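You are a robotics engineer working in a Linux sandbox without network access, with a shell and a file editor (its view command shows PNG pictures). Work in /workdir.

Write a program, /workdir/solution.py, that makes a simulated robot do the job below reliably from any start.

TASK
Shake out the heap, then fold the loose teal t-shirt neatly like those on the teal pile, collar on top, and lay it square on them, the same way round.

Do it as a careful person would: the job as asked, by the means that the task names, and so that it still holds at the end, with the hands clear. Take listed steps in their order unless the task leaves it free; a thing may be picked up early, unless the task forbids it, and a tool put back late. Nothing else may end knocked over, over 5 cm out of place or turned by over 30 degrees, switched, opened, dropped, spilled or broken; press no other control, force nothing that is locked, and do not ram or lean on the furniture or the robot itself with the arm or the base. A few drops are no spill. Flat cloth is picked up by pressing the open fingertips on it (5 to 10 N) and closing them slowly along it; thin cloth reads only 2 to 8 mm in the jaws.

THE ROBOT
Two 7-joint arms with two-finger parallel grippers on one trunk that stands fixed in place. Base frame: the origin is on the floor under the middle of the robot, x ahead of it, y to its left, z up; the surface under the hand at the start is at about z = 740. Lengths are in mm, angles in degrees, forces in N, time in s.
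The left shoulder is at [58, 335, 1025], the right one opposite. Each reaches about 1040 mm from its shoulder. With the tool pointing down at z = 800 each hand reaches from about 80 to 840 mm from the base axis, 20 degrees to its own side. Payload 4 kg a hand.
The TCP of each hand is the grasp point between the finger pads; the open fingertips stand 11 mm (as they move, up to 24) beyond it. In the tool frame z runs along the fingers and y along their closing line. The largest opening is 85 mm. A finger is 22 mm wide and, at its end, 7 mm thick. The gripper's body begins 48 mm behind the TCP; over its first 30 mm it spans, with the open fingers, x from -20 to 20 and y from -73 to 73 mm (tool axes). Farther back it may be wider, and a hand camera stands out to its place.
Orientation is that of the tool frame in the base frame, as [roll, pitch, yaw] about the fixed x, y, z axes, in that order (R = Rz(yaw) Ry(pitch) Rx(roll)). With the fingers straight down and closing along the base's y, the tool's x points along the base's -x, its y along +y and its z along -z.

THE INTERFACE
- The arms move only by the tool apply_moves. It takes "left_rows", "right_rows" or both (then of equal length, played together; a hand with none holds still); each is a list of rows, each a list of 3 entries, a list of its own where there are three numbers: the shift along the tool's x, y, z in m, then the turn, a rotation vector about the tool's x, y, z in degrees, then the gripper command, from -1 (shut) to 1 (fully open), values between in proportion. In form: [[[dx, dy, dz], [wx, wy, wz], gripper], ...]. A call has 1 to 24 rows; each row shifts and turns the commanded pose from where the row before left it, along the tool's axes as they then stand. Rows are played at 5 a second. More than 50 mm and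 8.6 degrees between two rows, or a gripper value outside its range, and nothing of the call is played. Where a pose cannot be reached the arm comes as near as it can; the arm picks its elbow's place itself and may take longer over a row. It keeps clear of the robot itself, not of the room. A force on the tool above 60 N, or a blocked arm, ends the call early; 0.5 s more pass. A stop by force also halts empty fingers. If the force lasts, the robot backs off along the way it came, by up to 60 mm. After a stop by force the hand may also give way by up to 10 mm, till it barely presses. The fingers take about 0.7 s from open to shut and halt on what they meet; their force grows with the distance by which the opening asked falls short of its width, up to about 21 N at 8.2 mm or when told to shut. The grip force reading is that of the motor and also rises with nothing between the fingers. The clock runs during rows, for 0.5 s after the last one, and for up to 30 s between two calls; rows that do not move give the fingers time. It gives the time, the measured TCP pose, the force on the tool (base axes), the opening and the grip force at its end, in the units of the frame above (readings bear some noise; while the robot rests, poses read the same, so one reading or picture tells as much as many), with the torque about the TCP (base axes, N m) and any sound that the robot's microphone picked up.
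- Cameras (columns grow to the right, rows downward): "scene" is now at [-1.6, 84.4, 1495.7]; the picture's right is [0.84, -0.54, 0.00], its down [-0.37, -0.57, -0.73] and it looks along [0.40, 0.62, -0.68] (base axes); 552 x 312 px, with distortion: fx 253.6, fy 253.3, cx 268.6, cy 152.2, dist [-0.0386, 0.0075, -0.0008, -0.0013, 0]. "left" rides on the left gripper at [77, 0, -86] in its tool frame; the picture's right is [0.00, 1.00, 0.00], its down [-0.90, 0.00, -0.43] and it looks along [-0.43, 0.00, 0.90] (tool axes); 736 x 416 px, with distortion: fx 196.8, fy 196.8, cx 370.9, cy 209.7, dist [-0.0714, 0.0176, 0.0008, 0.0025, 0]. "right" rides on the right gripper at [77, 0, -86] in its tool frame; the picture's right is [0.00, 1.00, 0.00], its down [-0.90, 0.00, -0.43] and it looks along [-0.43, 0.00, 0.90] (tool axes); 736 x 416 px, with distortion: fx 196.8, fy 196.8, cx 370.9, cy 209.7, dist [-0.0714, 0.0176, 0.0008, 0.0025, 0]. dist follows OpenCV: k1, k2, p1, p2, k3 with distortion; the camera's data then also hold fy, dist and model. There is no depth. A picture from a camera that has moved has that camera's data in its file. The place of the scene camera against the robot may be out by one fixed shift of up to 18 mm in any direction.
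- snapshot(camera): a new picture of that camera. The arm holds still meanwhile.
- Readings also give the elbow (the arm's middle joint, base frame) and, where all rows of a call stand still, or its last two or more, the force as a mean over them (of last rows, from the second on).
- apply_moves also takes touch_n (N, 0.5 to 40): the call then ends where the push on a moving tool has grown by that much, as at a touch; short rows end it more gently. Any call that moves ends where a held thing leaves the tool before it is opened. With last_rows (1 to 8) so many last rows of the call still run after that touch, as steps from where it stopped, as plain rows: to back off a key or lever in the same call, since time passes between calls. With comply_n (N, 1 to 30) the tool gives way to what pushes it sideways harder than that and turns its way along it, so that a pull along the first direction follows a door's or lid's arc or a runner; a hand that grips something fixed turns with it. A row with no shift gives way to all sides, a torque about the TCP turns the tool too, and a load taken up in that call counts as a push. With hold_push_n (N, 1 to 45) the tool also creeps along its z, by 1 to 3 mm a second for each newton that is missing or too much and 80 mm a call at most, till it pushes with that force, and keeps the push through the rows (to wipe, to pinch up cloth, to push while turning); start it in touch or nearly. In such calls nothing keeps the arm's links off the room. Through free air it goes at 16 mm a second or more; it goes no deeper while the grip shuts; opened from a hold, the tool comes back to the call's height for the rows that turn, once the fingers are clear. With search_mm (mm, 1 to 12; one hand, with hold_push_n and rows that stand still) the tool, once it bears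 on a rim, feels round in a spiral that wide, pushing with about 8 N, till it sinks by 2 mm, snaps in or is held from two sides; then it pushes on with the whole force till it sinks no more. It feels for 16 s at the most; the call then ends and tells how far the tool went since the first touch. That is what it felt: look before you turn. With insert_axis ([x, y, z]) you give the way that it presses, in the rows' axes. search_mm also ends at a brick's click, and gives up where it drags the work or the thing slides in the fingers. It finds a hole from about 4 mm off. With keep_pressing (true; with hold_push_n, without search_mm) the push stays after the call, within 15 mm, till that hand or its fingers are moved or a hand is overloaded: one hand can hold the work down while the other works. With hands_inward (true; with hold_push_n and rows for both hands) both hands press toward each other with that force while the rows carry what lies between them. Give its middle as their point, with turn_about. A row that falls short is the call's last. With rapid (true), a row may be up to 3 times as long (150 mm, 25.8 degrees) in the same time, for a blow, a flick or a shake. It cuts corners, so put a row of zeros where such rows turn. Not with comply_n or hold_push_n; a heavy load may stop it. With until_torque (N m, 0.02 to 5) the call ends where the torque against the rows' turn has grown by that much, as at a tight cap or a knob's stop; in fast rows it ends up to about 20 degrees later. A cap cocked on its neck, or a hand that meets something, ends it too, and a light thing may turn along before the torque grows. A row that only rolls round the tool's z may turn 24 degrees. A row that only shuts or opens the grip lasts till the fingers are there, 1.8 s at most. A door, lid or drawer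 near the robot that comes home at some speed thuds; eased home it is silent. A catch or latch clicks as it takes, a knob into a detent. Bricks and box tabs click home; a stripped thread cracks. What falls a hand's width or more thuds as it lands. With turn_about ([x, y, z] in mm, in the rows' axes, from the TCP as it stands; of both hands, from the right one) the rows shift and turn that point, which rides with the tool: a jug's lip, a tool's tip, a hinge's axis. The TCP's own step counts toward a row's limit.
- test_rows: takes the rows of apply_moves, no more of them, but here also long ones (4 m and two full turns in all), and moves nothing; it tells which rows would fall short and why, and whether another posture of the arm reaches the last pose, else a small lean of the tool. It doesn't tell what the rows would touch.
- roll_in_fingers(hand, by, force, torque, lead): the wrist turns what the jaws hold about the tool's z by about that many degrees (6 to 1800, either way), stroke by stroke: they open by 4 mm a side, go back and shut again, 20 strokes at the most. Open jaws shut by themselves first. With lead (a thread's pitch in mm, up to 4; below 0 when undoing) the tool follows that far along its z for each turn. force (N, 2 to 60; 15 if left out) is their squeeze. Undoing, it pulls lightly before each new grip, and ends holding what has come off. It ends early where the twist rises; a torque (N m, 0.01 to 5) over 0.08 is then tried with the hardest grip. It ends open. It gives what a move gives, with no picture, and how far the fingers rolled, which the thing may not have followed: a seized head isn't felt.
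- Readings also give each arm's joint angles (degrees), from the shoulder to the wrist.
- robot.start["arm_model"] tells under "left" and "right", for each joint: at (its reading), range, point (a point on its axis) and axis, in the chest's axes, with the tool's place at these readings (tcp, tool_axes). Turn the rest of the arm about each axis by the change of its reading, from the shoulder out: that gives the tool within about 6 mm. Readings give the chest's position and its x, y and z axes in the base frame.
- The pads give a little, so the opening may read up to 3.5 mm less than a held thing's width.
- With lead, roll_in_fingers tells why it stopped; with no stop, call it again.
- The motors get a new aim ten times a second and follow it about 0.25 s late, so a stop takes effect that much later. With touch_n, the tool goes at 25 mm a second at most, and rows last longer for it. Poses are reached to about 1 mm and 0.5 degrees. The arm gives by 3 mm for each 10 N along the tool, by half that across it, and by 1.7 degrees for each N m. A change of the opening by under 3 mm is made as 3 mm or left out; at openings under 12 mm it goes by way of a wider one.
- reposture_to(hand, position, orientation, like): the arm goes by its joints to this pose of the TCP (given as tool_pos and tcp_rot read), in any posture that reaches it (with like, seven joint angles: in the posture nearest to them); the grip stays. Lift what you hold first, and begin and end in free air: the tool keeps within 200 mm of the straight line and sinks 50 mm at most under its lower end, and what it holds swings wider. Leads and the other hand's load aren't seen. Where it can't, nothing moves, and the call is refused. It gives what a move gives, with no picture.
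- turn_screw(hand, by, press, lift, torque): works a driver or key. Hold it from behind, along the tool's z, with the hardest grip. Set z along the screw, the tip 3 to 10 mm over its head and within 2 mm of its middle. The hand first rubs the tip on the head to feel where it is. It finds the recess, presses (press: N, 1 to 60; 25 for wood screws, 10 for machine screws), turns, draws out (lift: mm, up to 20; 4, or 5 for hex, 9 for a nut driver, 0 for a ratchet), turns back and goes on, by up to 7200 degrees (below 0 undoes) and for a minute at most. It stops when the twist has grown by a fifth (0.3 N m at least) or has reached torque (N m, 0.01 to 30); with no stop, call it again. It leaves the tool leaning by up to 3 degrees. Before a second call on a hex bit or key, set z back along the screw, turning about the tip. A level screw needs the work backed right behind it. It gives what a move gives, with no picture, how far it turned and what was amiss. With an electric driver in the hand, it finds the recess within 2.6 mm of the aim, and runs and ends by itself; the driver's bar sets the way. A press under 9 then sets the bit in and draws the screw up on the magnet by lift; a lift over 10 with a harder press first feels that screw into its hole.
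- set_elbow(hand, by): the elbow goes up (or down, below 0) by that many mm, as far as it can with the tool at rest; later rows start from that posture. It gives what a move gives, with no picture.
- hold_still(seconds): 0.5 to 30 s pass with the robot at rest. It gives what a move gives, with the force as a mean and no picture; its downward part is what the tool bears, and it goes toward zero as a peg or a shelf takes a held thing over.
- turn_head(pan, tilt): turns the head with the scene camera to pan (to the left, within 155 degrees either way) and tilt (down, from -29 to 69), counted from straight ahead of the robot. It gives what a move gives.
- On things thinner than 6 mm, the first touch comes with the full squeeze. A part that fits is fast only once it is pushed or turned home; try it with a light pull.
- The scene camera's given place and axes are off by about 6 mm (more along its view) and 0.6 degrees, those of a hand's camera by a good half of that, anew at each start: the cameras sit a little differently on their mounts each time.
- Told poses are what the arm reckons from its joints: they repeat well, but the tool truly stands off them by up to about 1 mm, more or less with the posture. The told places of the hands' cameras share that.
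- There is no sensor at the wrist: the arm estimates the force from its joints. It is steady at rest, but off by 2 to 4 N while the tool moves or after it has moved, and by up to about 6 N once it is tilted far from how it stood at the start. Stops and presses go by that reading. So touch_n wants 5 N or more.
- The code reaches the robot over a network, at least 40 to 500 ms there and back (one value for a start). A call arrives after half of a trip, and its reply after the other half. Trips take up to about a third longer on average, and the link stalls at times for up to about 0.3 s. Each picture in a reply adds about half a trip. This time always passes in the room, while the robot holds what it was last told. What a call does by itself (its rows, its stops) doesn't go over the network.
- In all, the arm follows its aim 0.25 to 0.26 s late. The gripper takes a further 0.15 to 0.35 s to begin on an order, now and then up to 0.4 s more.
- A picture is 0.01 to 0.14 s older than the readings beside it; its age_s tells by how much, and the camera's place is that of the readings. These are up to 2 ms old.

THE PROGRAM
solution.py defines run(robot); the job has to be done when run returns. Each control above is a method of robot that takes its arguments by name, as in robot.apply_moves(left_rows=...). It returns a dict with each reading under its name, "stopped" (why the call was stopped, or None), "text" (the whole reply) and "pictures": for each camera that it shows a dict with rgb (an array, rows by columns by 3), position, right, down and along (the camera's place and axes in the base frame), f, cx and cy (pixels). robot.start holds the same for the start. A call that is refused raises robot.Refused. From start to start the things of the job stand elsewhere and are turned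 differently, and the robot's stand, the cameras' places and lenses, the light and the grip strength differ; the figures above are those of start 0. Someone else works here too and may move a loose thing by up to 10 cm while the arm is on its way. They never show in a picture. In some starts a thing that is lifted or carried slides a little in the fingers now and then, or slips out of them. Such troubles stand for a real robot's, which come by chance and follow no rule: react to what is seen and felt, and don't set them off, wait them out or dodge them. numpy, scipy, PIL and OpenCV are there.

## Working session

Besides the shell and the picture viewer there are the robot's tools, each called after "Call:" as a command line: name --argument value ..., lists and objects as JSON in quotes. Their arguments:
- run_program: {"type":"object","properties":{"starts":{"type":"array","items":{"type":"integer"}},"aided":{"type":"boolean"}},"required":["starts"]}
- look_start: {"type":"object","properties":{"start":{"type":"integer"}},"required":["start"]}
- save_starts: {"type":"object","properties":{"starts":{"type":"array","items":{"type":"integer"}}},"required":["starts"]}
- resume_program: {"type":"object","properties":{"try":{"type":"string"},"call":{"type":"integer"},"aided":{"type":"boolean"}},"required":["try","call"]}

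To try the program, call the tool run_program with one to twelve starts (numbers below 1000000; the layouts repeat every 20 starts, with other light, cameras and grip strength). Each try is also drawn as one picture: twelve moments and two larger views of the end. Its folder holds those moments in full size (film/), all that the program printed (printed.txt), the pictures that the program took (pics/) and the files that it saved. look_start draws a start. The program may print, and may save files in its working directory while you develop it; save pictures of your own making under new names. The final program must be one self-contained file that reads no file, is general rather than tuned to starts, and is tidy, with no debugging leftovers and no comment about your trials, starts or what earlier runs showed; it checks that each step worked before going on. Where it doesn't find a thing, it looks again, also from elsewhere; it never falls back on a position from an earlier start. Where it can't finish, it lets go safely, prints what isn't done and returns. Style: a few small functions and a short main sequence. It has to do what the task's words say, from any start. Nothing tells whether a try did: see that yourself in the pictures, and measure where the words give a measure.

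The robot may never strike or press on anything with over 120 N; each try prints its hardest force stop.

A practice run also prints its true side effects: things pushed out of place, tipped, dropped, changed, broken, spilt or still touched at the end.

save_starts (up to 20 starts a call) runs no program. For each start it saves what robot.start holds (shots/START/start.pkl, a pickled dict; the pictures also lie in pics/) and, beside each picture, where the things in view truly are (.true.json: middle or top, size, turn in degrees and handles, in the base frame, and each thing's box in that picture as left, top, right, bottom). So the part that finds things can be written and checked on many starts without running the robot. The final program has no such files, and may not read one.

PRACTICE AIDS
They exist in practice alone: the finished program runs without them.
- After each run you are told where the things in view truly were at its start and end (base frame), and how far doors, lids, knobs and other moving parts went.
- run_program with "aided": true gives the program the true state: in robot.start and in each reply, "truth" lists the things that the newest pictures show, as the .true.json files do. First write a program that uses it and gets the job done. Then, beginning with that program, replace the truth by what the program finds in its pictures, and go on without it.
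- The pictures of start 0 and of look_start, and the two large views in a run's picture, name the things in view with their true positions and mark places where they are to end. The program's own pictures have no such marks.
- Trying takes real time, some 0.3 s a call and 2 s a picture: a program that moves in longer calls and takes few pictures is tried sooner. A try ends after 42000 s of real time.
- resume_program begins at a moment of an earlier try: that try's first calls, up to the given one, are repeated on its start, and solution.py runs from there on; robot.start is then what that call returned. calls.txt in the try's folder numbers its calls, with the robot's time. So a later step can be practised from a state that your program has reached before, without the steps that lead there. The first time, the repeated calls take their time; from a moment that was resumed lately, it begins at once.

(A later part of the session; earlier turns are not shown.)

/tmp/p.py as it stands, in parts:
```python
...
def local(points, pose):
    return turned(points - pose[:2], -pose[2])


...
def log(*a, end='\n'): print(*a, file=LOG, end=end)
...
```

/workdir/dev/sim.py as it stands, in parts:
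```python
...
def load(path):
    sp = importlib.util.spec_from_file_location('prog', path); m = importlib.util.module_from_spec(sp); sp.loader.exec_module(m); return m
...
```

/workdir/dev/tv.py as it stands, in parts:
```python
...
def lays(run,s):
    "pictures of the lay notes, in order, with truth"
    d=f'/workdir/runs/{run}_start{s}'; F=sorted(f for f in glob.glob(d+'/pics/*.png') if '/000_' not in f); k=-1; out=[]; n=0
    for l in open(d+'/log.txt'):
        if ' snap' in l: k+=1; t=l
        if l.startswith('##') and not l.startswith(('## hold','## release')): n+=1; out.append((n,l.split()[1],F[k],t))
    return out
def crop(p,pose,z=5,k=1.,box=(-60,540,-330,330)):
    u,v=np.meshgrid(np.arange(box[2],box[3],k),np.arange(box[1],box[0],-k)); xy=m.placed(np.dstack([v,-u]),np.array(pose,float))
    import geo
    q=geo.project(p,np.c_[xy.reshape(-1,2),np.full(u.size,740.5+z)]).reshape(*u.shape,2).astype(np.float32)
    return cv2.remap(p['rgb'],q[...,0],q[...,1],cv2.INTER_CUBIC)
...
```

```bash
cd /workdir/dev; sed -n 318,552p main.py
```

```text
    for step, turns in ((16, np.arange(0, 360, 5) if guess is None else np.arange(-15, 16, 5)),
                        (5, np.arange(-6, 7, 1.5)), (1.5, np.arange(-2, 2.1, .5))):
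        reward = np.exp(-(gaps / (9 + step)) ** 2) - np.clip(gaps / 60 - .15, 0, .6)
        shifts = np.mgrid[-5:6, -5:6].reshape(2, -1).T * step
        scores = np.array([read_map(reward, turned(rim - centre - shifts[:, None], -angle - turn) + middle).mean(1)
                           for turn in turns])
        i, j = np.unravel_index(np.argmax(scores), scores.shape)
        centre, angle = centre + shifts[j], angle + turns[i]
    return np.array([*(centre - turned(middle, angle)), (angle + 180) % 360 - 180]), scores.max()


def misfit(patch, outline, pose):
    """How far a patch sticks out of an outline, and how far it falls short of it."""
    edge = np.concatenate([np.linspace(a, b, 12) for a, b in zip(outline, np.roll(outline, 1, 0))])
    return (read_map(distance_map(outline), local(patch.rim, pose)).max(),
            read_map(distance_map(local(patch.rim, pose)), edge).max())


def look(arms, over=(480, 230), height=500):
    """Takes the hands out of the way and a picture from above with the left one."""
    arms.reach({'left': [spot('left', over, height, -180, 85)],
                'right': [spot('right', (520, min(over[1] - 330, -130)), 230, -180, 85)]})
    arms.raise_elbows()
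    return arms.robot.snapshot(camera='left')['pictures']['left']


def look_closely(arms, pose, height, least=-np.inf, most=np.inf):
    """The folded thing that lies nearest to a pose, or None."""
    found = patches(look(arms, pose[:2] - (35, 0), 330), height, True, least, most)
    return min(found, key=lambda patch: norm(patch.centre - pose[:2]), default=None)


def pile_pose(patch):
    """The pose of a folded shirt, its angle toward the collar; the print lies by the fold."""
    toward = heading(patch.centre - patch.print.mean(0))
    return fit(patch, PACKET, np.array([*patch.centre, toward]))[0]


def find_pile(arms, near=None, least=-np.inf, height=PILE_HEIGHT - 8):
    """The pose of the teal thing that is most like a folded shirt with its print up, or None."""
    views = [((470, 520), 500), ((420, 680), 450), ((520, 300), 500)]
    for over, above in views if near is None else [(near[:2] - (25, 0), 330)] + views:
        found = [(p, pile_pose(p)) for p in patches(look(arms, over, above), height, True, least) if p.face_up]
        found = [(sum(misfit(p, PACKET, pose)), pose, p) for p, pose in found]
        error, pose, patch = min(found, key=lambda f: f[0], default=(np.inf, None, None))
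        if error < 70:
            note('pile', patch, pose, PACKET, z=height, error=error)
            return pose
    return None


def find_shirt(arms, pile, height=3):
    for over in ((480, 230), (420, 150), (560, 400)):
        found = patches(look(arms, over), height, most=pile[1] - 135)
        if found:
            return max(found, key=lambda patch: patch.area)
    raise Trouble('the loose shirt is not to be seen')


# ---------------------------------------------------------------- handling cloth

def square_on(edges, yaws):
    """Postures near given yaws in which level fingertips close across each (edge, inward), and their cost."""
    choices = {}
    for hand, (edge, inward), liked in zip(HANDS, edges, yaws):
        yaw, tilt = np.mgrid[-330:-29:5, -44:33:4].reshape(2, -1)
        yaw = yaw + heading(edge - SHOULDER[hand][:2])
        choices[hand] = (np.array([*(edge + 20 * inward), TABLE]), yaw, tilt[:, None] * level(yaw),
                         2.5 * (level(yaw) @ inward) ** 2 + ((yaw - liked) / 260) ** 2)
    return postures(choices)


def resting(lean):
    """The height of the fingertips' middle when their lower edge lies on the cloth."""
    return 3 + 11 * np.sin(np.radians(norm(lean)))


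def touch_down(arms, ways, force):
    """Sets the fingertips down at waypoints; gives how much higher each presses with a force, or None."""
    if not arms.reach({h: [clear_of(h, w), shifted(w, up=70), *[shifted(w, up=30)] * 2] for h, w in ways.items()}):
        return None
    idle = {hand: arms.push(hand) for hand in ways}
    arms.move({h: [shifted(w, up=8), w, w] for h, w in ways.items()}, step=25)
    return {hand: np.clip((arms.push(hand) - idle[hand] - force) / 3, -4, 12) for hand in ways}


def pinch(arms, edges, yaws, opening=42, depth=NIP, dip=0, force=9):
    """Presses on the cloth inside of each (edge, inward) and gathers it; tells whether all hands hold it.

    The outer finger does the gathering. With a dip it stands lower, and scoops up many layers."""
    ways, gather, slope = {}, {}, opening / 2 * np.sin(np.radians(dip))
    for (hand, (yaw, lean)), (edge, inward) in zip(square_on(edges, yaws)[0].items(), edges):
        closing = turned([0, 1], yaw)
        closing *= closing @ inward
        gather[hand] = closing * opening / 2
        ways[hand] = spot(hand, edge + inward * depth - gather[hand], resting(lean) + slope, yaw, opening,
                          lean + dip * closing)
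    rises = touch_down(arms, ways, force)
    if rises is None:
        return False
    shut = {h: shifted(w, gather[h], rises[h] - slope / 2, 0) for h, w in ways.items()}
    arms.reach({h: [shifted(w, up=rises[h], opening=opening * .82), shut[h], shut[h]] for h, w in ways.items()},
               step=25, grip_step=opening / 4.9)
    arms.reach({h: [shifted(shut[h], up=25)] for h in ways}, step=26)
    if not arms.holding(ways):
        let_go(arms, ways)
        return False
    return True


def stroke(arms, starts, ends):
    """Presses the fingertips of both hands on the cloth and draws it along the table."""
    chosen = square_on([(end, np.zeros(2)) for end in ends], (-180, -160))[0]
    paths = {hand: [spot(hand, xy, resting(lean), yaw, PAD, lean) for xy in np.linspace(start, end, 6)]
             for (hand, (yaw, lean)), start, end in zip(chosen.items(), starts, ends)}
    rises = touch_down(arms, {hand: path[0] for hand, path in paths.items()}, PRESS)
    if rises is not None:
        arms.reach({h: [shifted(way, up=rises[h]) for way in path + path[-1:]] for h, path in paths.items()}, step=22)
        arms.reach({h: [shifted(path[-1], up=45), clear_of(h, path[-1])] for h, path in paths.items()}, step=49)


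def let_go(arms, hands=HANDS, away=(0, 0)):
    """Opens the fingers, brushes the pinched edge away from the rest of the cloth and lifts them."""
    note('release', corners=[*arms.tips()[:, :2], np.multiply(away, 100)], h=arms.tips()[0, 2])
    ways = {}
    for hand in hands:
        loose, end = shifted(arms.aim[hand], opening=20), shifted(arms.aim[hand], np.multiply(away, 52), opening=48)
        ways[hand] = [loose, (loose + end) / 2, end, end, shifted(end, up=48), clear_of(hand, end)]
    arms.reach(ways, step=49)


def carry(arms, path, **options):
    """Leads both hands through steps of (left tip, right tip); they turn with the line between them."""
    ways, start = {hand: [] for hand in HANDS}, heading(np.subtract(*arms.tips()))
    for tips in path:
        turn, choices = (heading(tips[0] - tips[1]) - start + 180) % 360 - 180, {}
        for hand, tip in zip(HANDS, tips + (0, 0, TABLE)):
            leans = np.mgrid[-30:31:3, -30:31:3].reshape(2, -1).T + easy_lean(hand, tip)
            choices[hand] = (tip, np.full(len(leans), arms.aim[hand][3] + turn), leans, 0)
        for (hand, (yaw, lean)), tip in zip(postures(choices)[0].items(), tips):
            ways[hand].append(spot(hand, tip[:2], tip[2], yaw, 0, lean))
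    return arms.reach(ways, **options) and arms.holding()


def bar(x, y, angle, height, span, rise=0):
    """The two tips at the ends of a line that runs along y at angle 0; the left one is higher by rise."""
    half = np.array([*turned((0, np.sqrt(span ** 2 - rise ** 2)), angle), rise]) / 2
    return np.array([x, y, height]) + [half, -half]


def skew(left, right):
    return (heading(left - right) + 90) % 360 - 180


def laid_out(points, pose, height):
    """Tips at a height over points in the frame of a pose."""
    return np.c_[placed(points, pose), np.broadcast_to(height, len(points))]


# ---------------------------------------------------------------- shaking out

def pick_heap(arms, centre, base=0):
    """Nips a few layers at the top of a heap with the left hand; tells whether it holds them."""
    for height in (45, 30, 15, 4):
        way = spot('left', centre, base + height, -180, 45)
        shut = shifted(way, opening=0)
        arms.reach({'left': [shifted(way, up=90)]})
        arms.reach({'left': [way, shut, shut, shut, shifted(shut, up=90)]}, step=45, grip_step=23)
        if arms.holding(['left']):
            return True
    return False


def trail(arms):
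    """Shakes the shirt out from the left hand and trails it on the table, its lowest tip first."""
    top, end = np.array([850, 440]), np.array([360, -20])
    arms.reach({'left': [spot('left', (arms.aim['left'][:2] + top) / 2, 420), spot('left', top - (60, 0), 560)]})
    arms.reach({'left': [spot('left', top - (60, y), 560) for y in (120, 0, 120, 0)]}, step=125)
    arms.reach({'left': [spot('left', top, 500), spot('left', end + (top - end) * .25, 60), spot('left', end, 12)]},
               step=65)
    let_go(arms, ['left'], unit(end - top))


def spread_yaws(edges):
    return skew(edges[0][0], edges[1][0]) / 2 - np.array([175, 140])


def awkward(edges):
    """How hard it is to take two edges, the first with the left hand, and to spread the shirt by them."""
    return 60 * square_on(edges, spread_yaws(edges))[1] + 4 * max(abs(skew(edges[0][0], edges[1][0])) - 100, 0)


def spread(arms, edges, length, rise=0, slant=0, depth=NIP):
    """Lifts the shirt by two edges, drawn at least a length apart, shakes it and draws it onto the table."""
    if not pinch(arms, edges, spread_yaws(edges), depth=depth):
        return
    left, right = arms.tips()[:, :2]
    span = norm(left - right) + max(length - norm(edges[0][0] - edges[1][0]), 0)
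    low = np.array([*(left + right) / 2, skew(left, right), 30, norm(left - right), 0])
    high = np.array([720, MIDDLE, 0, 510, span, rise])
    carry(arms, [bar(*(low + (high - low) * (f, f, f, f ** .7, f, f))) for f in (.2, .45, .7, 1)])
    carry(arms, [bar(*(high + (x, 0, 0, x / 3, 0, 0))) for x in (-110, 0, -110, 0)], step=125)
    carry(arms, [bar(x, MIDDLE, slant, height, span, rise * height / 470)
                 for x, height in ((880, 470), (880, 460), (468, 50), (364, 9))], step=60)
    let_go(arms, HANDS, (-1, 0))


# Places to pinch on the shirt's side y > 0: where they lie, the way they jut, a step along the edge, inward.
MARKS = {'sleeve': [(358, 268), (0, 1), (0, 0), (0, -1)],
         'shoulder': [(400, 198), (5, 3), (0, 0), (-1, 0)],
         'side': [(0, 174), (-1, 1), (14, 0), (0, -1)],
         'hem': [(0, 174), (-1, 1), (0, -14), (1, 0)]}


def find_marks(patch, pose, marks, shrink=1):
    """The (edge, inward) at each (name, side) of the shirt, and how far they lie out of place."""
    edges, off = [], 0
    for name, side in marks:
        due, outward, aside, inward = turned(np.multiply(MARKS[name], (1, side)) * [(shrink, 1), *[(1, 1)] * 3], pose[2])
        corner = patch.corner(due + pose[:2], outward)
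        edges.append((corner + aside, inward))
        off += max(norm(corner - due - pose[:2]) - 15, 0)
    return edges, off


def best_hold(patch, pose, shrink, taken):
    """Of a shirt that lies fairly open: the hold that brings it nearest to face down, collar to the left."""
    holds = []
    for side in (1, -1):
        face = side * (-1 if patch.face_up else 1)
        for name, marks, detour, how in (
                ('side %d' % face, [('sleeve', side), ('side', side)], 50 * (face < 0), (358, 40, 9)),
                ('top', [('shoulder', side), ('shoulder', -side)], 90 + 30 * (face > 0), (400, 0, 0)),
                ('hem', [('hem', side), ('hem', -side)], 90 + 30 * (face > 0), (325, 0, 0))):
            edges, off = find_marks(patch, pose, marks, shrink)
```

```bash
cd /workdir/dev; cat hook.py; cat fin.py; cat hp.py; cat x3.py; cat strip.py
```

```text
# ---- development hooks
import os, re, time
LOG = open('log.txt', 'w', buffering=1); START = int(re.search(r'start(\d+)', os.getcwd()).group(1)); SEEN = {'n': 0}
def log(*a, end='\n'): print(*a, file=LOG, end=end)
def ints(v): return ' '.join('%d' % round(float(x)) for x in np.ravel(v))
class Logged:
    def __init__(s, robot): s.r = robot; s.start = robot.start; s.Refused = robot.Refused; s.t = 0; s.n = 0
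    def __getattr__(s, name):
        def call(**kw):
            t = time.time(); r = getattr(s.r, name)(**kw); s.n += 1
            if name == 'snapshot':
                SEEN['pic'] = r['pictures'][kw['camera']]; log('c%d snap' % s.n, end=' ')
                for x in r.get('truth') or []:
                    if x['name'] == 'teal t-shirt': SEEN['truth'] = x; log('truth', [ints(c) for c in x['own_corners']], 'neck', ints(x['neck']), 'open', x['lies_open'], 'top', x.get('top_z'), end=' ')
                    elif x['name'].startswith('folded'): log('pile', ints(x['centre']), x['yaw'] + 90, end=' ')
                log(); return r
            log('c%d' % s.n, name[:9] * (name != 'apply_moves'), len(kw.get('left_rows', kw.get('right_rows', []))), 'real %.0f dt %.1f t %.0f' % (time.time() - t, r['time'] - s.t, r['time']), end=' '); s.t = r['time']
            for h in HANDS:
                if h + '_rows' in kw or kw.get('hand') == h: log('|', h[0].upper(), ints(r[h + '_tool_pos']), 'F', ints(r[h + '_wrist_force']), 'w', r[h + '_grip_width'], 'q', ints(r[h + '_joint angles']), end=' ')
            extra = [l for l in r.get('text', '').split('\n') if l and not re.match(r'(time|left_|right_|chest|head|left joints|right joints|taken|truth|pictures)', l)]
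            log(); extra and log('   NOTE', ' / '.join(extra)[:260]); return r
        return call
def note(what, patch=None, pose=None, outline=None, corners=None, **named):
    log('##', what, '' if pose is None else ints(pose), '' if corners is None else [ints(c) for c in corners], ' '.join('%s=%.2f' % kv for kv in named.items()))
    px = lambda p: np.int32((np.asarray(p) - CORNER) / CELL)
    if patch is not None:
        SEEN['n'] += 1; im = SEEN['im'] = top_view(SEEN['pic'], named.get('z', 3)).copy(); SEEN['c'] = patch.centre; SEEN['text'] = '%d.%d %s ' % (START, SEEN['n'], what) + ' '.join(('%.2f' if k == 'score' else '%.0f') % named[k] for k in ('score', 'out', 'short') if k in named)
        if outline is not None:
            for a, b in zip(outline, np.roll(outline, 1, 0)):
                for p in px(placed(np.linspace(a, b, 2 + int(norm(a - b) / 7)), pose)): im[p[1] % 560, p[0] % 350] = 255, 60, 60
        for i, c in enumerate(SEEN.get('truth', {}).get('own_corners', [])): cv2.circle(im, tuple(map(int, px(c[:2]))), 2, (255, 160, 0) if i < 2 else (255, 0, 255), -1)
    if 'im' in SEEN and what != 'release' and (patch is not None or corners is not None):
        for c in corners if corners is not None else []: cv2.circle(SEEN['im'], tuple(map(int, px(c))), 6, (255, 255, 0), 1)
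        j = int(np.clip((SEEN['c'][1] + 180) / CELL - 150, 0, 260)); im = np.ascontiguousarray(SEEN['im'][j:j + 300, 10:290].transpose(1, 0, 2)[::-1, ::-1])
        cv2.putText(im, SEEN['text'], (3, 13), 0, .45, (255, 255, 0)); cv2.imwrite('v%02d.png' % SEEN['n'], im[..., ::-1])
def peek(*cameras):
    keep = SEEN.get('pic')
    for c in cameras: SEEN['robot'].snapshot(camera=c)
    SEEN['pic'] = keep
# fin.py RUN starts.. : rectified strip / packet / back views
import sys,re,tv,cv2,numpy as np
m=tv.m; run=sys.argv[1]; kinds=sys.argv[2].split(','); R=[]
for s in sys.argv[3:]:
    L=tv.lays(run,s); N=[l for l in open(f'/workdir/runs/{run}_start{s}/log.txt') if l.startswith('##') and not l.startswith(('## hold','## release'))]
    for kind in kinds:
        k=[i for i,e in enumerate(L) if e[1]==kind]
        if not k: continue
        e=L[k[-1]]; pose=np.array(list(map(float,N[k[-1]].split()[2:5]))); z={'strip':6,'lay':3,'packet':16,'work':38,'home':38}.get(kind,56); K=float(__import__('os').environ.get('K',1))
        box={'strip':(-25,495,-140,140),'lay':(-40,500,-290,290)}.get(kind,(-160,160,-150,150)); im=tv.crop(tv.load(e[2]),pose,z,K,box); im=np.clip(im*(122/np.median(im[im.min(2)>20])),0,255).astype(np.uint8)
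        O={'strip':m.STRIP,'lay':m.SHIRT}.get(kind,m.PACKET); px=lambda q:np.int32(np.c_[-box[2]-q[:,1],box[1]-q[:,0]]/K)
        for a,b in zip(O,np.roll(O,1,0)):
            for p in px(np.linspace(a,b,2+int(np.linalg.norm(a-b)/5))): im[p[1],p[0]]=255,60,60
        q=re.search(r"truth (\[.*?\]) neck (\S+ \S+)",e[3])
        if q:
            c=np.array([list(map(float,x.split()))[:2] for x in eval(q[1])+[q[2]]])
            for i,p in enumerate(px(m.local(c,pose))): cv2.circle(im,tuple(map(int,p)),2,[(255,160,0),(255,0,255),(255,255,255)][i//2],-1)
        cv2.putText(im,'%s %s'%(s,kind),(3,14),0,.5,(255,255,0)); R.append(im)
rows=[[]]
for im in R:
    if sum(i.shape[1] for i in rows[-1])+im.shape[1]>1910: rows.append([])
    rows[-1].append(im)
rows=[np.hstack([np.pad(i,((0,max(j.shape[0] for j in r)-i.shape[0]),(0,0),(0,0))) for i in r]) for r in rows]; w=max(r.shape[1] for r in rows)
cv2.imwrite('/tmp/a.jpg',np.vstack([np.pad(r,((0,0),(0,w-r.shape[1]),(0,0))) for r in rows])[...,::-1],[1,92])
import sys,re,numpy as np,tv
m=tv.m; run=sys.argv[1]
def arms(l): return [(np.array(list(map(float,a.split()))),np.array(list(map(float,f.split()))),float(w)) for a,f,w in re.findall(r'\| [LR] (\S+ \S+ \S+) F (\S+ \S+ \S+) w (\S+)',l)]
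for s in sys.argv[2:]:
    L=[l for l in open(f'/workdir/runs/{run}_start{s}/log.txt') if 'NOTE' not in l]; o=s+' '
    for tag,nth in (('## strip',-1),('## packet',-1)):
        I=[i for i,l in enumerate(L) if l.startswith(tag)]
        if not I: continue
        i=I[nth]; C=[arms(l) for l in L[i+1:i+9] if len(arms(l))==2]
        if len(C)<5: continue
        o+=' | '+tag[3:6]+' '+' '.join('%s F%2.0f>%2.0f z%.0f w%.1f/%.1f'%('LR'[h],C[1][h][1][2]-C[0][h][1][2],C[2][h][1][2]-C[0][h][1][2],C[2][h][0][2]-740,C[2][h][2],C[4][h][2]) for h in (0,1))
    print(o)


real_run = run
def run(robot):
    global ATTEMPTS, HEM_GOAL
    ATTEMPTS = 1; HEM_GOAL = 440
    r = SEEN['robot'] = Logged(robot); real_run(r)
import sys,glob,cv2,numpy as np
# strip.py 'dirpattern%s' n.. [-a from] : rows of the v*.png notes
pat=sys.argv[1]; rows=[]; cols=8
for n in sys.argv[2:]:
    n,_,rng=n.partition(':'); L=[cv2.imread(f) for f in sorted(glob.glob(pat%n+'/v*.png'))]
    if rng: a,_,b=rng.partition(':'); L=L[int(a):int(b) if b else None]
    for i in range(0,len(L),cols): rows.append(np.hstack(L[i:i+cols]))
w=max(r.shape[1] for r in rows); im=np.vstack([np.pad(r,((0,0),(0,w-r.shape[1]),(0,0))) for r in rows]); k=min(1,1900/w,1500/im.shape[0])
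cv2.imwrite('/tmp/a.jpg',cv2.resize(im,None,fx=k,fy=k,interpolation=3))
```

```bash
cd /workdir/dev; K=1 python fin.py 013 strip,packet,laid 24 25 27 28 29 31; python hp.py 013 24 25 26 27 28 29 30 31 32 33 34
```

```text
24  | str L F 0> 4 z27 w5.5/5.2 R F 0> 3 z28 w4.1/4.1 | pac L F 2> 9 z30 w6.3/5.2 R F 0> 3 z31 w4.8/4.8
25  | str L F-2> 1 z29 w3.7/3.7 R F 2> 1 z29 w4.0/4.0 | pac L F 1>11 z33 w7.1/6.5 R F 0> 7 z34 w6.8/6.5
26  | str L F 0> 0 z27 w0.0/48.0 R F 0>-1 z29 w4.0/48.8
27  | str L F-1> 3 z27 w2.9/2.9 R F 0> 6 z28 w2.9/2.9 | pac L F 0> 7 z29 w3.2/2.9 R F 2> 5 z31 w5.5/4.3
28  | str L F 0> 4 z29 w3.6/3.2 R F 1> 3 z28 w2.0/2.0 | pac L F 1> 2 z28 w4.0/4.0 R F 0> 6 z31 w4.0/4.0
29  | str L F 1> 0 z28 w1.7/1.7 R F-1> 2 z29 w6.1/5.5 | pac L F 0> 5 z28 w4.1/4.1 R F 2> 5 z32 w4.3/3.5
30  | str L F 2> 4 z27 w2.2/2.2 R F 1> 3 z27 w3.7/3.7 | pac L F 0> 4 z28 w3.7/2.2 R F 2> 4 z32 w5.9/4.4
31  | str L F 0> 4 z28 w4.3/4.0 R F 1> 3 z30 w5.9/5.2 | pac L F-1> 8 z32 w8.5/6.8 R F 0> 6 z32 w6.8/4.9
32  | str L F-1> 4 z30 w2.8/2.3 R F 2> 4 z31 w2.3/2.3
33  | str L F 3> 5 z28 w3.1/3.1 R F-1> 2 z28 w3.8/3.8 | pac L F 1> 7 z30 w4.9/4.5 R F 3> 8 z32 w6.6/5.9
34  | str L F 1> 2 z28 w3.3/3.0 R F 0> 3 z28 w3.7/3.7 | pac L F 1> 4 z28 w3.0/3.0 R F 0>-1 z28 w2.2/2.2
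```

View /tmp/a.jpg

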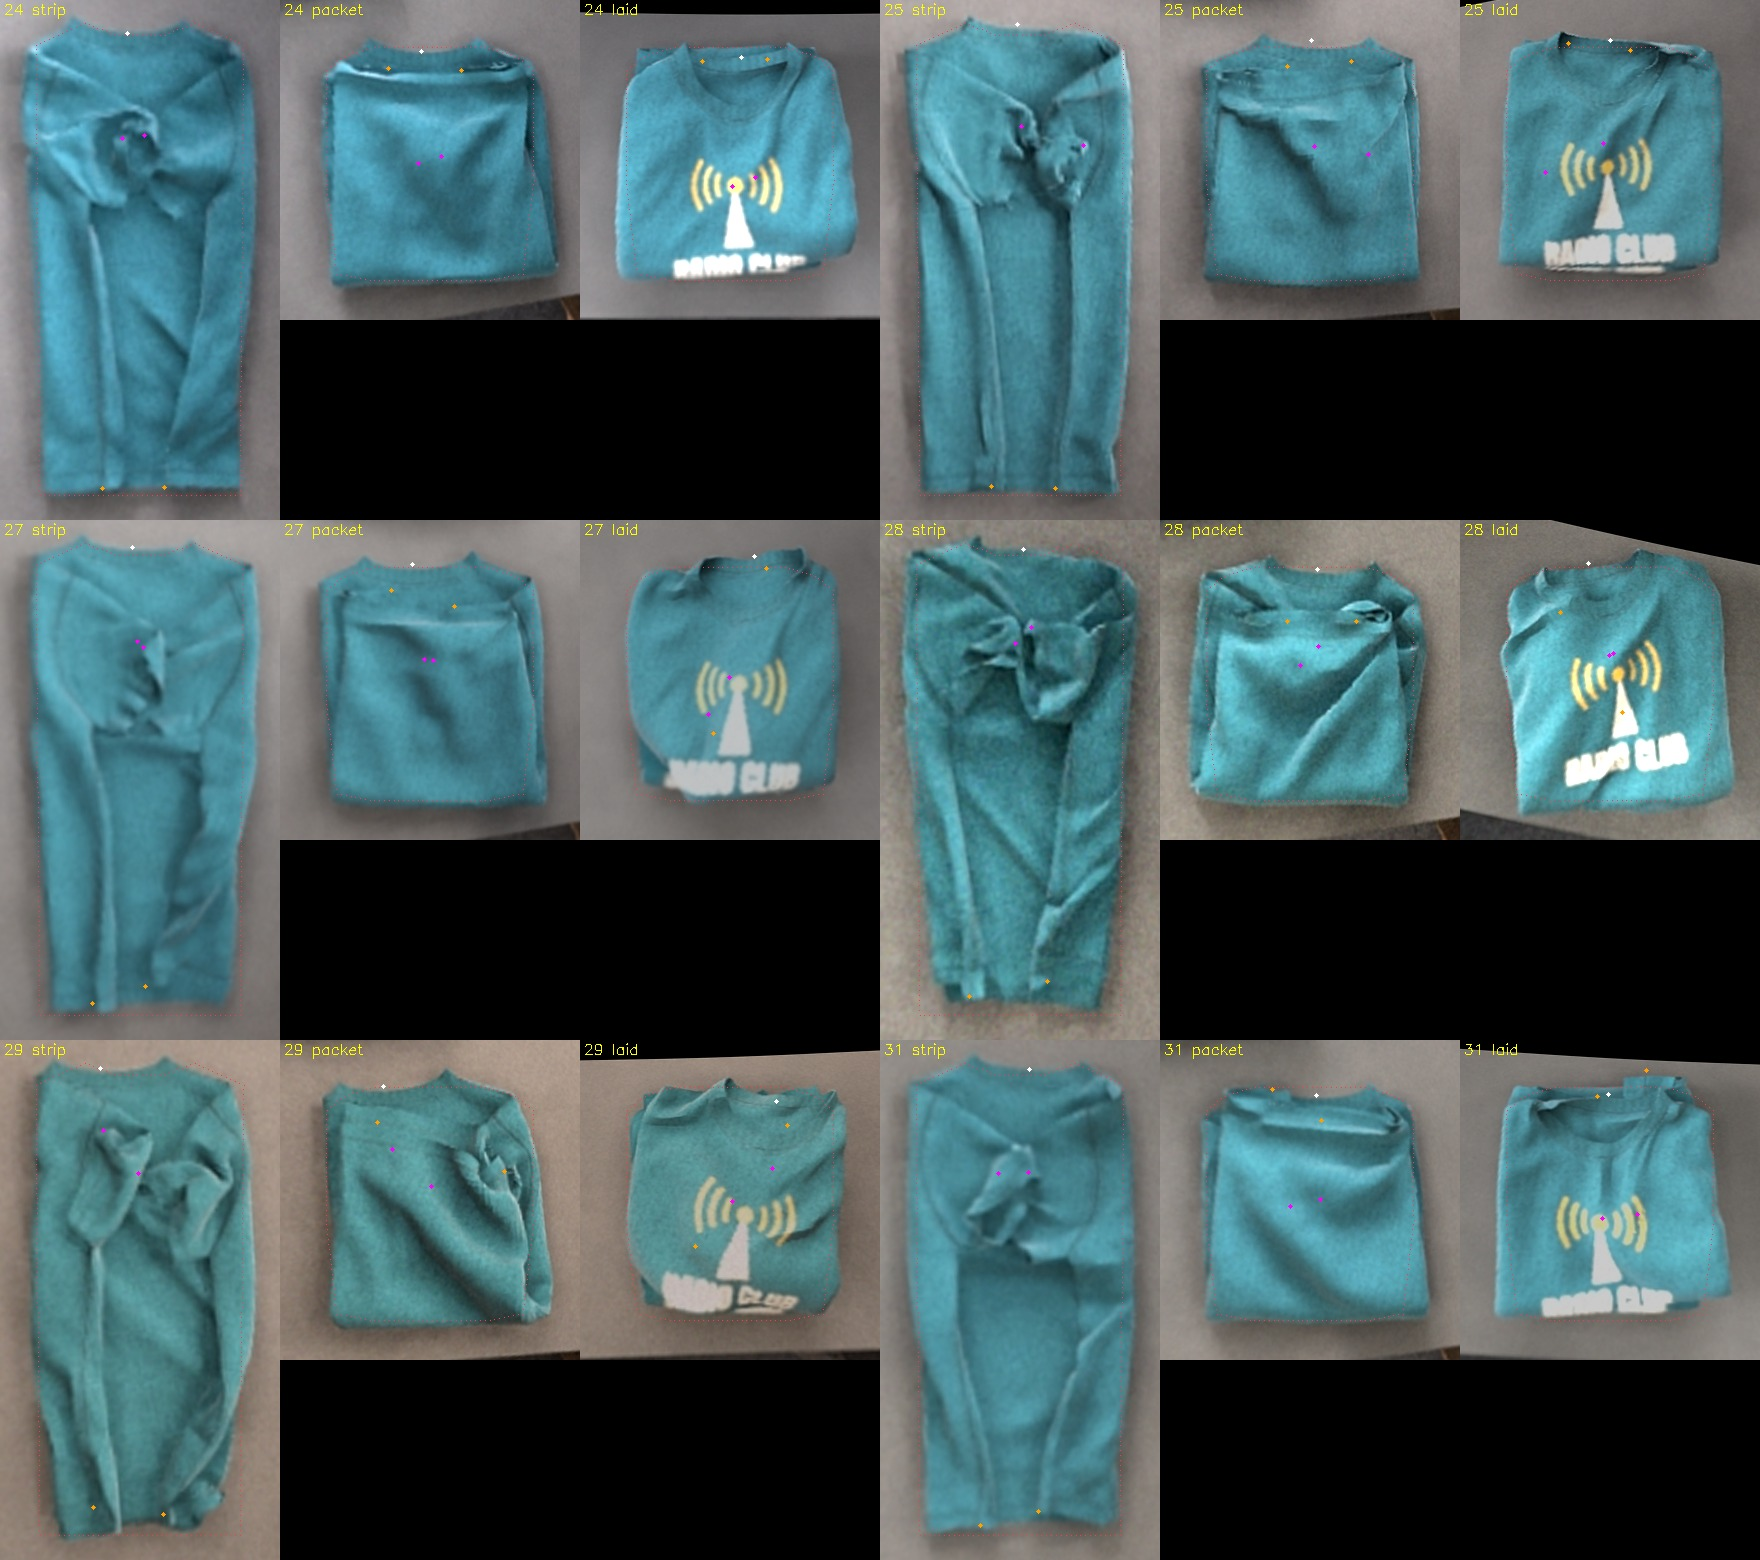

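```bash
cd /workdir/dev; cat tv.py; ls ../runs/013_start24/pics | tail -12; grep -n -A14 '## packet' ../runs/013_start24/log.txt | tail -16 | cut -c1-220
```

```text
import sys,glob,re,json,cv2,numpy as np,importlib.util
sp=importlib.util.spec_from_file_location('m','/workdir/dev/main.py'); m=importlib.util.module_from_spec(sp); sp.loader.exec_module(m)
def load(f):
    p=json.load(open(f[:-4]+'.json')); p={k:(np.array(v) if isinstance(v,list) else v) for k,v in p.items()}; p['rgb']=cv2.imread(f)[...,::-1].copy(); return p
def lays(run,s):
    "pictures of the lay notes, in order, with truth"
    d=f'/workdir/runs/{run}_start{s}'; F=sorted(f for f in glob.glob(d+'/pics/*.png') if '/000_' not in f); k=-1; out=[]; n=0
    for l in open(d+'/log.txt'):
        if ' snap' in l: k+=1; t=l
        if l.startswith('##') and not l.startswith(('## hold','## release')): n+=1; out.append((n,l.split()[1],F[k],t))
    return out
def crop(p,pose,z=5,k=1.,box=(-60,540,-330,330)):
    u,v=np.meshgrid(np.arange(box[2],box[3],k),np.arange(box[1],box[0],-k)); xy=m.placed(np.dstack([v,-u]),np.array(pose,float))
    import geo
    q=geo.project(p,np.c_[xy.reshape(-1,2),np.full(u.size,740.5+z)]).reshape(*u.shape,2).astype(np.float32)
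    return cv2.remap(p['rgb'],q[...,0],q[...,1],cv2.INTER_CUBIC)
if __name__=='__main__':
    R=[]
    for a in sys.argv[2:]:
        s,n=map(int,a.split('.')); e=[x for x in lays(sys.argv[1],s) if x[0]==n][0]; p=load(e[2]); P=max(m.patches(p),key=lambda q:q.area); pose,_=m.fit(P,m.SHIRT)
        im=crop(p,pose); im=np.clip(im*(120/np.median(im)),0,255).astype(np.uint8)
        for g in range(0,501,100): im[540-g,::4]=255,255,0
        for g in range(-300,301,100): im[::4,330+g]=255,255,0
        cv2.polylines(im,[np.int32(np.c_[330-m.SHIRT[:,1],540-m.SHIRT[:,0]])],True,(255,60,60)); cv2.putText(im,a,(5,20),0,.6,(255,255,0)); R.append(im)
    R+=[R[0]*0]*(-len(R)%3); cv2.imwrite('/tmp/a.jpg',np.vstack([np.hstack(R[i:i+3]) for i in range(0,len(R),3)])[...,::-1])
134_left.json
134_left.png
140_left.json
140_left.png
141_right.json
141_right.png
146_scene.json
146_scene.png
149_left.json
149_left.png
158_left.json
158_left.png
140-c105 snap truth ['605 144 747', '533 158 746', '570 62 760', '546 60 745'] neck 568 169 742 open 0.3 top 777.0 pile 449 352 771 3.0 
141:## packet 558 61 80  z=12.00 out=28.79 length=244.45 width=233.68
142-c106  9 real 10 dt 3.6 t 236 | L 648 148 795 F 0 0 0 w 64.0 q 8 56 -10 66 0 58 -2 | R 496 172 796 F -1 -2 1 w 64.4 q 63 61 9 57 16 61 -72 
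143-c107  3 real 43 dt 1.2 t 237 | L 647 149 765 F 1 0 2 w 64.0 q 8 58 -10 67 0 55 -2 | R 497 173 768 F 1 -2 1 w 64.4 q 62 64 9 56 16 60 -72 
144-c108  7 real 154 dt 2.0 t 239 | L 643 122 770 F 0 6 9 w 6.3 q 11 58 -9 66 0 55 -5 | R 492 146 771 F 2 3 4 w 4.8 q 62 61 9 62 16 58 -71 
145-c109  1 real 110 dt 1.4 t 240 | L 640 118 790 F 2 0 0 w 5.2 q 12 56 -10 66 0 58 -5 | R 492 144 793 F 0 -2 1 w 4.8 q 62 59 9 62 16 60 -70 
146-c110 snap truth ['602 130 770', '530 144 769', '570 61 760', '546 60 745'] neck 560 141 774 open 0.27 top 790.0 pile 449 352 771 3.0 pile 463 360 750 2.0 
147-c111 snap truth ['602 130 770', '530 144 769', '570 61 760', '546 60 745'] neck 560 141 774 open 0.27 top 790.0 pile 449 352 771 3.0 pile 463 360 750 2.0 
148-c112  8 real 167 dt 2.7 t 243 | L 610 -65 978 F 1 0 -1 w 5.2 q 20 49 -16 49 -9 74 -16 | R 461 -53 978 F 0 0 0 w 4.8 q 36 18 -1 101 6 46 -46 
149-c113  18 real 347 dt 5.0 t 248 | L 309 428 1020 F 2 -1 -1 w 4.8 q -9 15 16 100 -2 90 -62 | R 299 277 1022 F -1 2 1 w 4.4 q 59 44 -25 50 18 78 16 
150-c114  13 real 209 dt 3.4 t 252 | L 541 426 825 F 0 -1 2 w 4.8 q -5 40 12 94 -14 49 -63 | R 536 275 825 F -2 0 2 w 4.4 q 44 62 -20 52 24 47 30 
151-c115 snap truth ['535 385 809', '534 311 802', '437 351 793', '445 329 803'] neck 531 342 807 open 0.25 top 828.0 pile 449 352 771 3.0 pile 463 360 750 2.0 
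152-## release  ['540 425', '542 282', '100 0'] h=60.45
153-c116  8 real 123 dt 3.4 t 255 | L 591 496 947 F 2 -1 1 w 48.8 q -11 39 15 70 -12 74 -61 | R 587 207 947 F -2 0 0 w 48.5 q 36 52 -24 52 24 56 36 
154-c117  9 real 8 dt 2.4 t 257 | L 430 353 1081 F 2 1 -1 w 85.1 q -7 15 -4 83 1 92 3 | R 518 -130 980 F 0 1 -1 w 85.1 q 20 29 -6 80 3 71 -26 
155-c118 snap truth ['561 381 789', '563 316 792', '436 351 793', '445 328 803'] neck 565 342 791 open 0.28 top 825.0 pile 449 352 771 3.0 pile 463 360 750 2.0 
```

```bash
cd /workdir/dev; python - <<'E'
import glob,cv2,numpy as np
R=[]
for s in (24,25,27,28,29,30,31,33):
    f=sorted(glob.glob(f'../runs/013_start{s}/pics/*scene.png'))[-1]
    im=cv2.imread(f); cv2.putText(im,str(s),(3,14),0,.5,(0,255,255)); R.append(cv2.resize(im[20:260,60:380],None,fx=1.5,fy=1.5))
cv2.imwrite('/tmp/a.jpg',np.vstack([np.hstack(R[:4]),np.hstack(R[4:])]))
E
```

```text
(no output)
```

View /tmp/a.jpg

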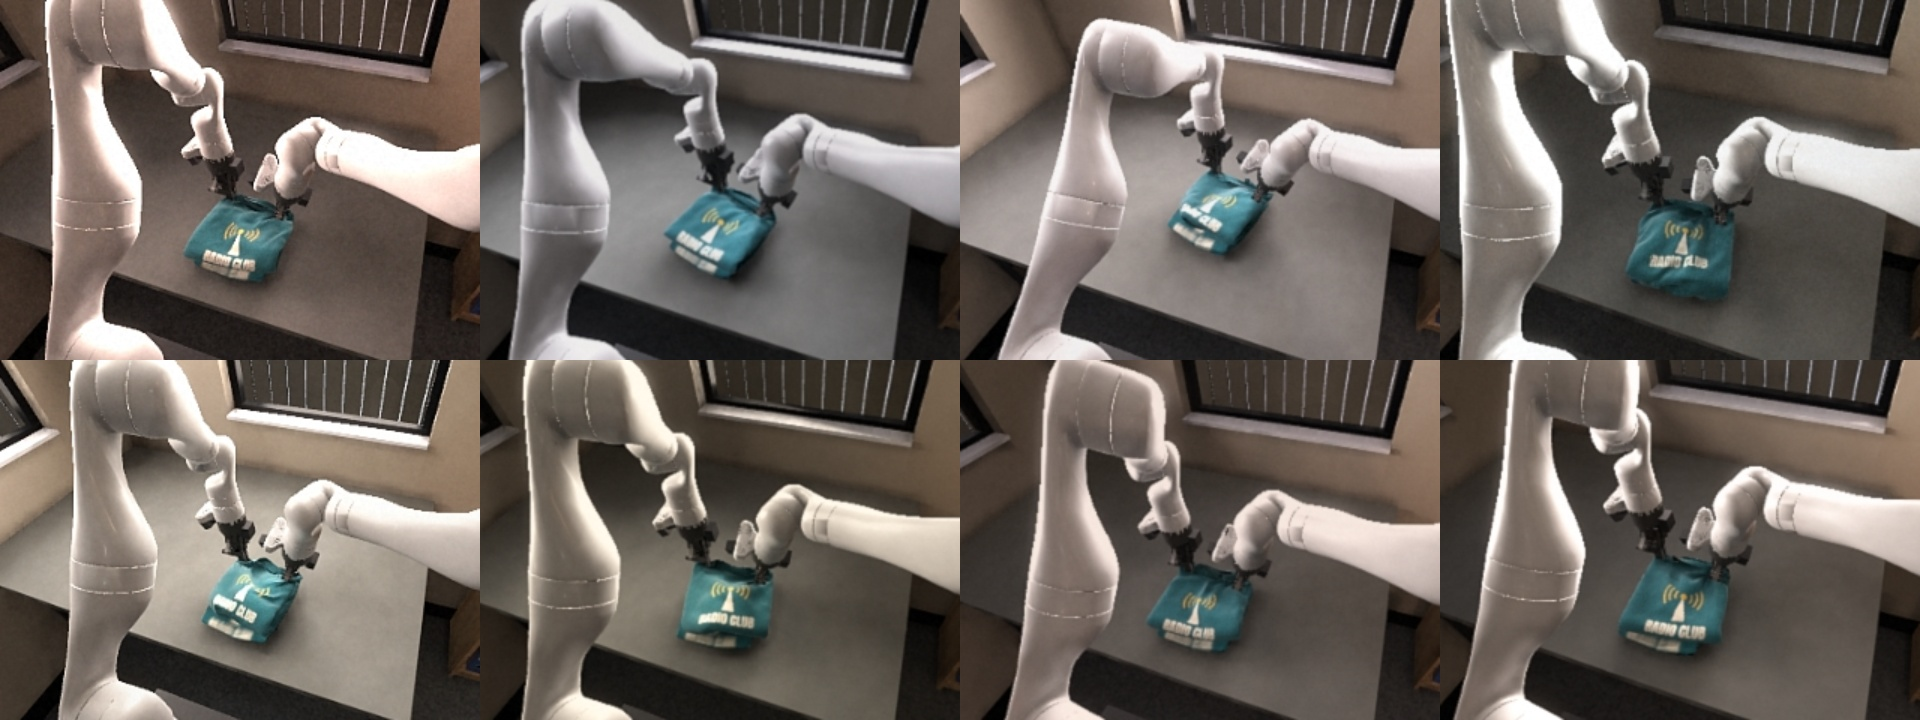

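```bash
cd /workdir/dev; K=1 python fin.py 013 packet,laid 30 33 31 24 25 28; for s in 24 25 27 28 29 30 31 33; do grep -h -E '## (laid|packet|strip)' ../runs/013_start$s/log.txt | tail -4 | cut -c1-110 | sed "s/^/$s /"; done
```

```text
24 ## strip 542 -11 84  z=5.00 out=14.00 width=228.07 hemwidth=191.73 hem=7.67
24 ## packet 559 61 79  z=12.00 out=30.79 length=246.15 width=235.26
24 ## packet 558 61 80  z=12.00 out=28.79 length=244.45 width=233.68
24 ## laid 462 353 0  z=55.00 out=28.00 area=3850.00 top=-5.74 middle=-6.73
25 ## strip 543 -27 84  z=5.00 out=8.00 width=215.64 hemwidth=190.00 hem=6.37
25 ## packet 557 60 85  z=12.00 out=14.00 length=251.66 width=217.31
25 ## packet 557 60 84  z=12.00 out=15.18 length=251.47 width=217.99
25 ## laid 502 351 -12  z=55.00 out=14.00 area=3612.50 top=10.87 middle=1.10
27 ## strip 517 -22 82  z=5.00 out=10.00 width=223.70 hemwidth=177.96 hem=13.69
27 ## packet 529 64 80  z=12.00 out=22.79 length=253.38 width=227.52
27 ## packet 528 65 80  z=12.00 out=22.39 length=252.56 width=225.58
27 ## laid 571 352 -11  z=55.00 out=20.38 area=3843.75 top=11.27 middle=-7.60
28 ## strip 515 -33 81  z=5.00 out=12.00 width=226.64 hemwidth=174.06 hem=14.09
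28 ## packet 552 60 81  z=12.00 out=26.39 length=244.96 width=235.54
28 ## packet 551 60 81  z=12.00 out=22.79 length=244.95 width=234.73
28 ## laid 460 350 12  z=55.00 out=29.18 area=5118.75 top=24.02 middle=-16.43
29 ## strip 529 -27 86  z=5.00 out=13.18 width=211.41 hemwidth=170.11 hem=7.34
29 ## packet 515 56 84  z=12.00 out=26.00 length=258.19 width=230.30
29 ## packet 514 58 85  z=12.00 out=25.97 length=255.95 width=226.72
29 ## laid 461 346 -2  z=55.00 out=14.00 area=3356.25 top=11.00 middle=-5.89
30 ## strip 524 -71 82  z=5.00 out=8.00 width=207.53 hemwidth=184.40 hem=3.47
30 ## packet 538 58 82  z=12.00 out=18.39 length=250.68 width=218.67
30 ## packet 539 59 82  z=12.00 out=16.79 length=251.42 width=218.29
30 ## laid 460 349 9  z=55.00 out=24.39 area=4837.50 top=17.01 middle=-25.22
31 ## strip 524 -31 82  z=5.00 out=10.00 width=215.35 hemwidth=183.50 hem=14.75
31 ## packet 537 68 81  z=12.00 out=22.79 length=235.80 width=225.20
31 ## packet 537 68 81  z=12.00 out=23.97 length=235.90 width=226.66
31 ## laid 463 356 3  z=55.00 out=22.39 area=3468.75 top=-2.72 middle=6.55
33 ## strip 531 -29 82  z=5.00 out=10.00 width=211.62 hemwidth=185.04 hem=2.78
33 ## packet 535 52 82  z=12.00 out=18.39 length=251.98 width=219.82
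33 ## packet 535 53 83  z=12.00 out=18.79 length=250.74 width=217.95
33 ## laid 465 354 2  z=55.00 out=34.00 area=3575.00 top=8.24 middle=-32.19
```

View /tmp/a.jpg

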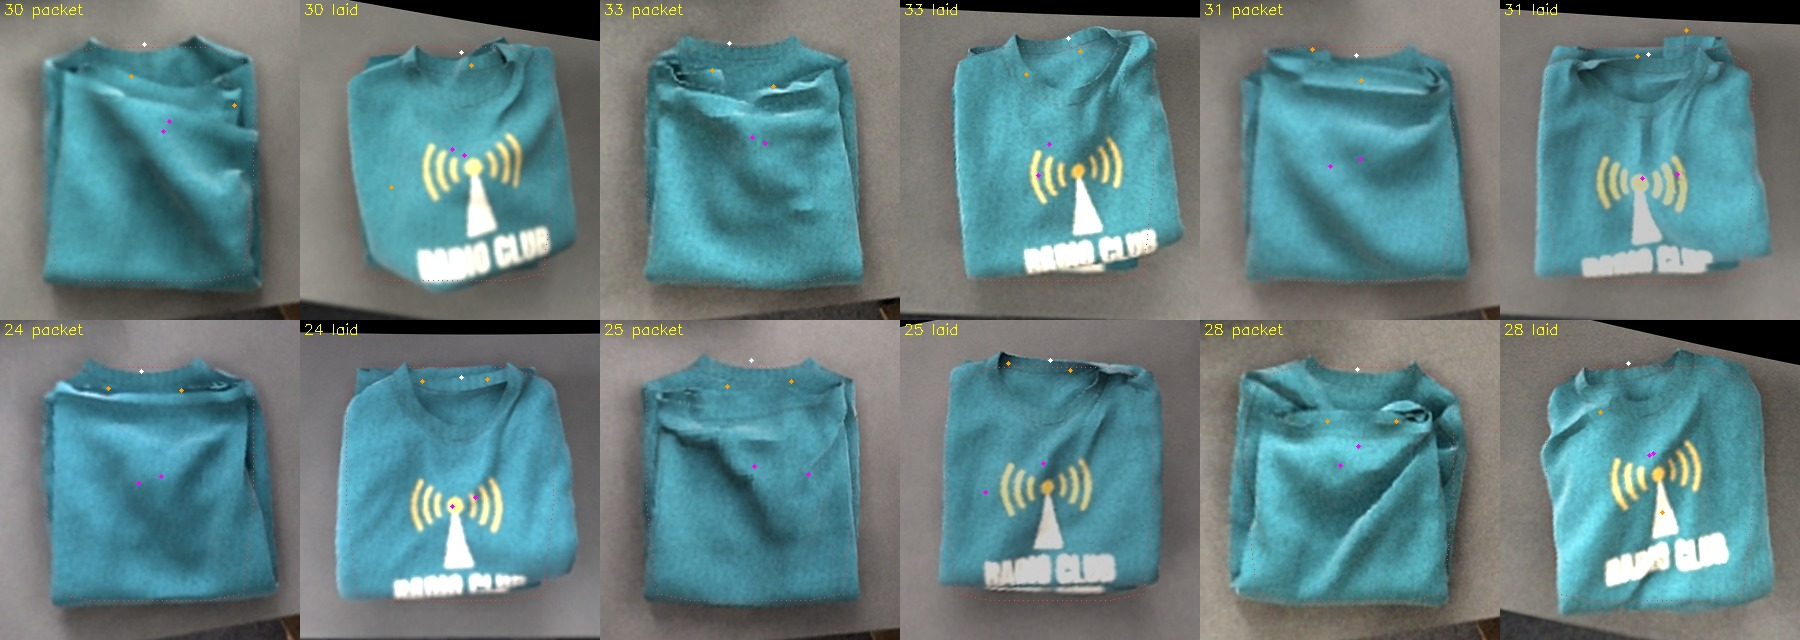

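```bash
cd /workdir/dev; cat > sl.py <<'E'
# sl.py RUN starts : the lay before folding, and the views after each side fold (upper half)
import sys,re,tv,cv2,numpy as np
m=tv.m; run=sys.argv[1]; R=[]
for s in sys.argv[2:]:
    L=tv.lays(run,s); N=[l for l in open(f'/workdir/runs/{run}_start{s}/log.txt') if l.startswith('##') and not l.startswith(('## hold','## release'))]
    k=[i for i,e in enumerate(L) if e[1]=='side']
    if len(k)<2: continue
    T=[]
    for i in (k[0]-1,k[0],k[1]):
        e=L[i]; pose=np.array(list(map(float,N[k[0]].split()[2:5]))); box=(-20,490,-290,290) if i<k[0] else (-20,490,-140,290 if i==k[0] else 140); box=(box[0],box[1],-box[3],-box[2])
        im=tv.crop(tv.load(e[2]),pose,5,1.4,box); im=np.clip(im*(122/np.median(im[im.min(2)>20])),0,255).astype(np.uint8); px=lambda q:np.int32(np.c_[-box[2]-q[:,1],box[1]-q[:,0]]/1.4)
        q=re.search(r"truth (\[.*?\]) neck (\S+ \S+)",e[3])
        if q:
            c=m.local(np.array([list(map(float,x.split()))[:2] for x in eval(q[1])+[q[2]]]),pose); print(s,i-k[0],np.int32(c).tolist())
            for j,p in enumerate(px(c)): cv2.circle(im,tuple(map(int,p)),2,[(255,160,0),(255,0,255),(255,255,255)][j//2],-1)
        cv2.putText(im,str(s),(3,14),0,.5,(255,255,0)); T.append(im)
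    R.append(np.hstack(T))
R+=[R[0]*0]*(len(R)%2); cv2.imwrite('/tmp/a.jpg',np.vstack([np.hstack(R[i:i+2]) for i in range(0,len(R),2)])[...,::-1],[1,92])
E
python sl.py 013 24 25 31 33 30 32
```

```text
24 -1 [[-7, -163], [-8, 165], [352, 264], [349, -255], [450, 13]]
24 0 [[-2, -24], [-8, 165], [352, 264], [344, 21], [450, 12]]
24 1 [[-2, -24], [-3, 37], [349, -4], [346, 17], [451, 12]]
25 -1 [[-5, -169], [-2, 171], [366, 268], [362, -265], [460, 0]]
25 0 [[-3, -37], [-2, 171], [366, 268], [365, -7], [462, 0]]
25 1 [[-2, -36], [0, 27], [359, -2], [340, -64], [461, 1]]
31 -1 [[12, -179], [1, 154], [354, 264], [364, -264], [459, 1]]
31 0 [[17, -19], [1, 154], [355, 264], [357, 35], [458, 0]]
31 1 [[16, -17], [1, 40], [355, -1], [353, 28], [458, 0]]
33 -1 [[3, -171], [-5, 150], [357, 250], [362, -259], [459, 11]]
33 0 [[11, -36], [-5, 150], [357, 250], [360, -9], [460, 10]]
33 1 [[11, -36], [-6, 34], [358, -20], [358, -30], [459, 8]]
30 -1 [[27, -158], [0, 177], [370, 272], [379, -241], [464, 13]]
30 0 [[22, -36], [0, 177], [370, 272], [385, 3], [464, 13]]
30 1 [[23, -39], [8, 32], [375, -2], [389, -8], [464, 13]]
32 -1 [[-1, -173], [-1, 163], [371, 251], [326, -207], [449, 0]]
32 0 [[6, -38], [-1, 163], [371, 251], [315, -39], [449, 0]]
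32 1 [[6, -37], [12, 27], [365, 0], [314, -47], [449, 0]]
```

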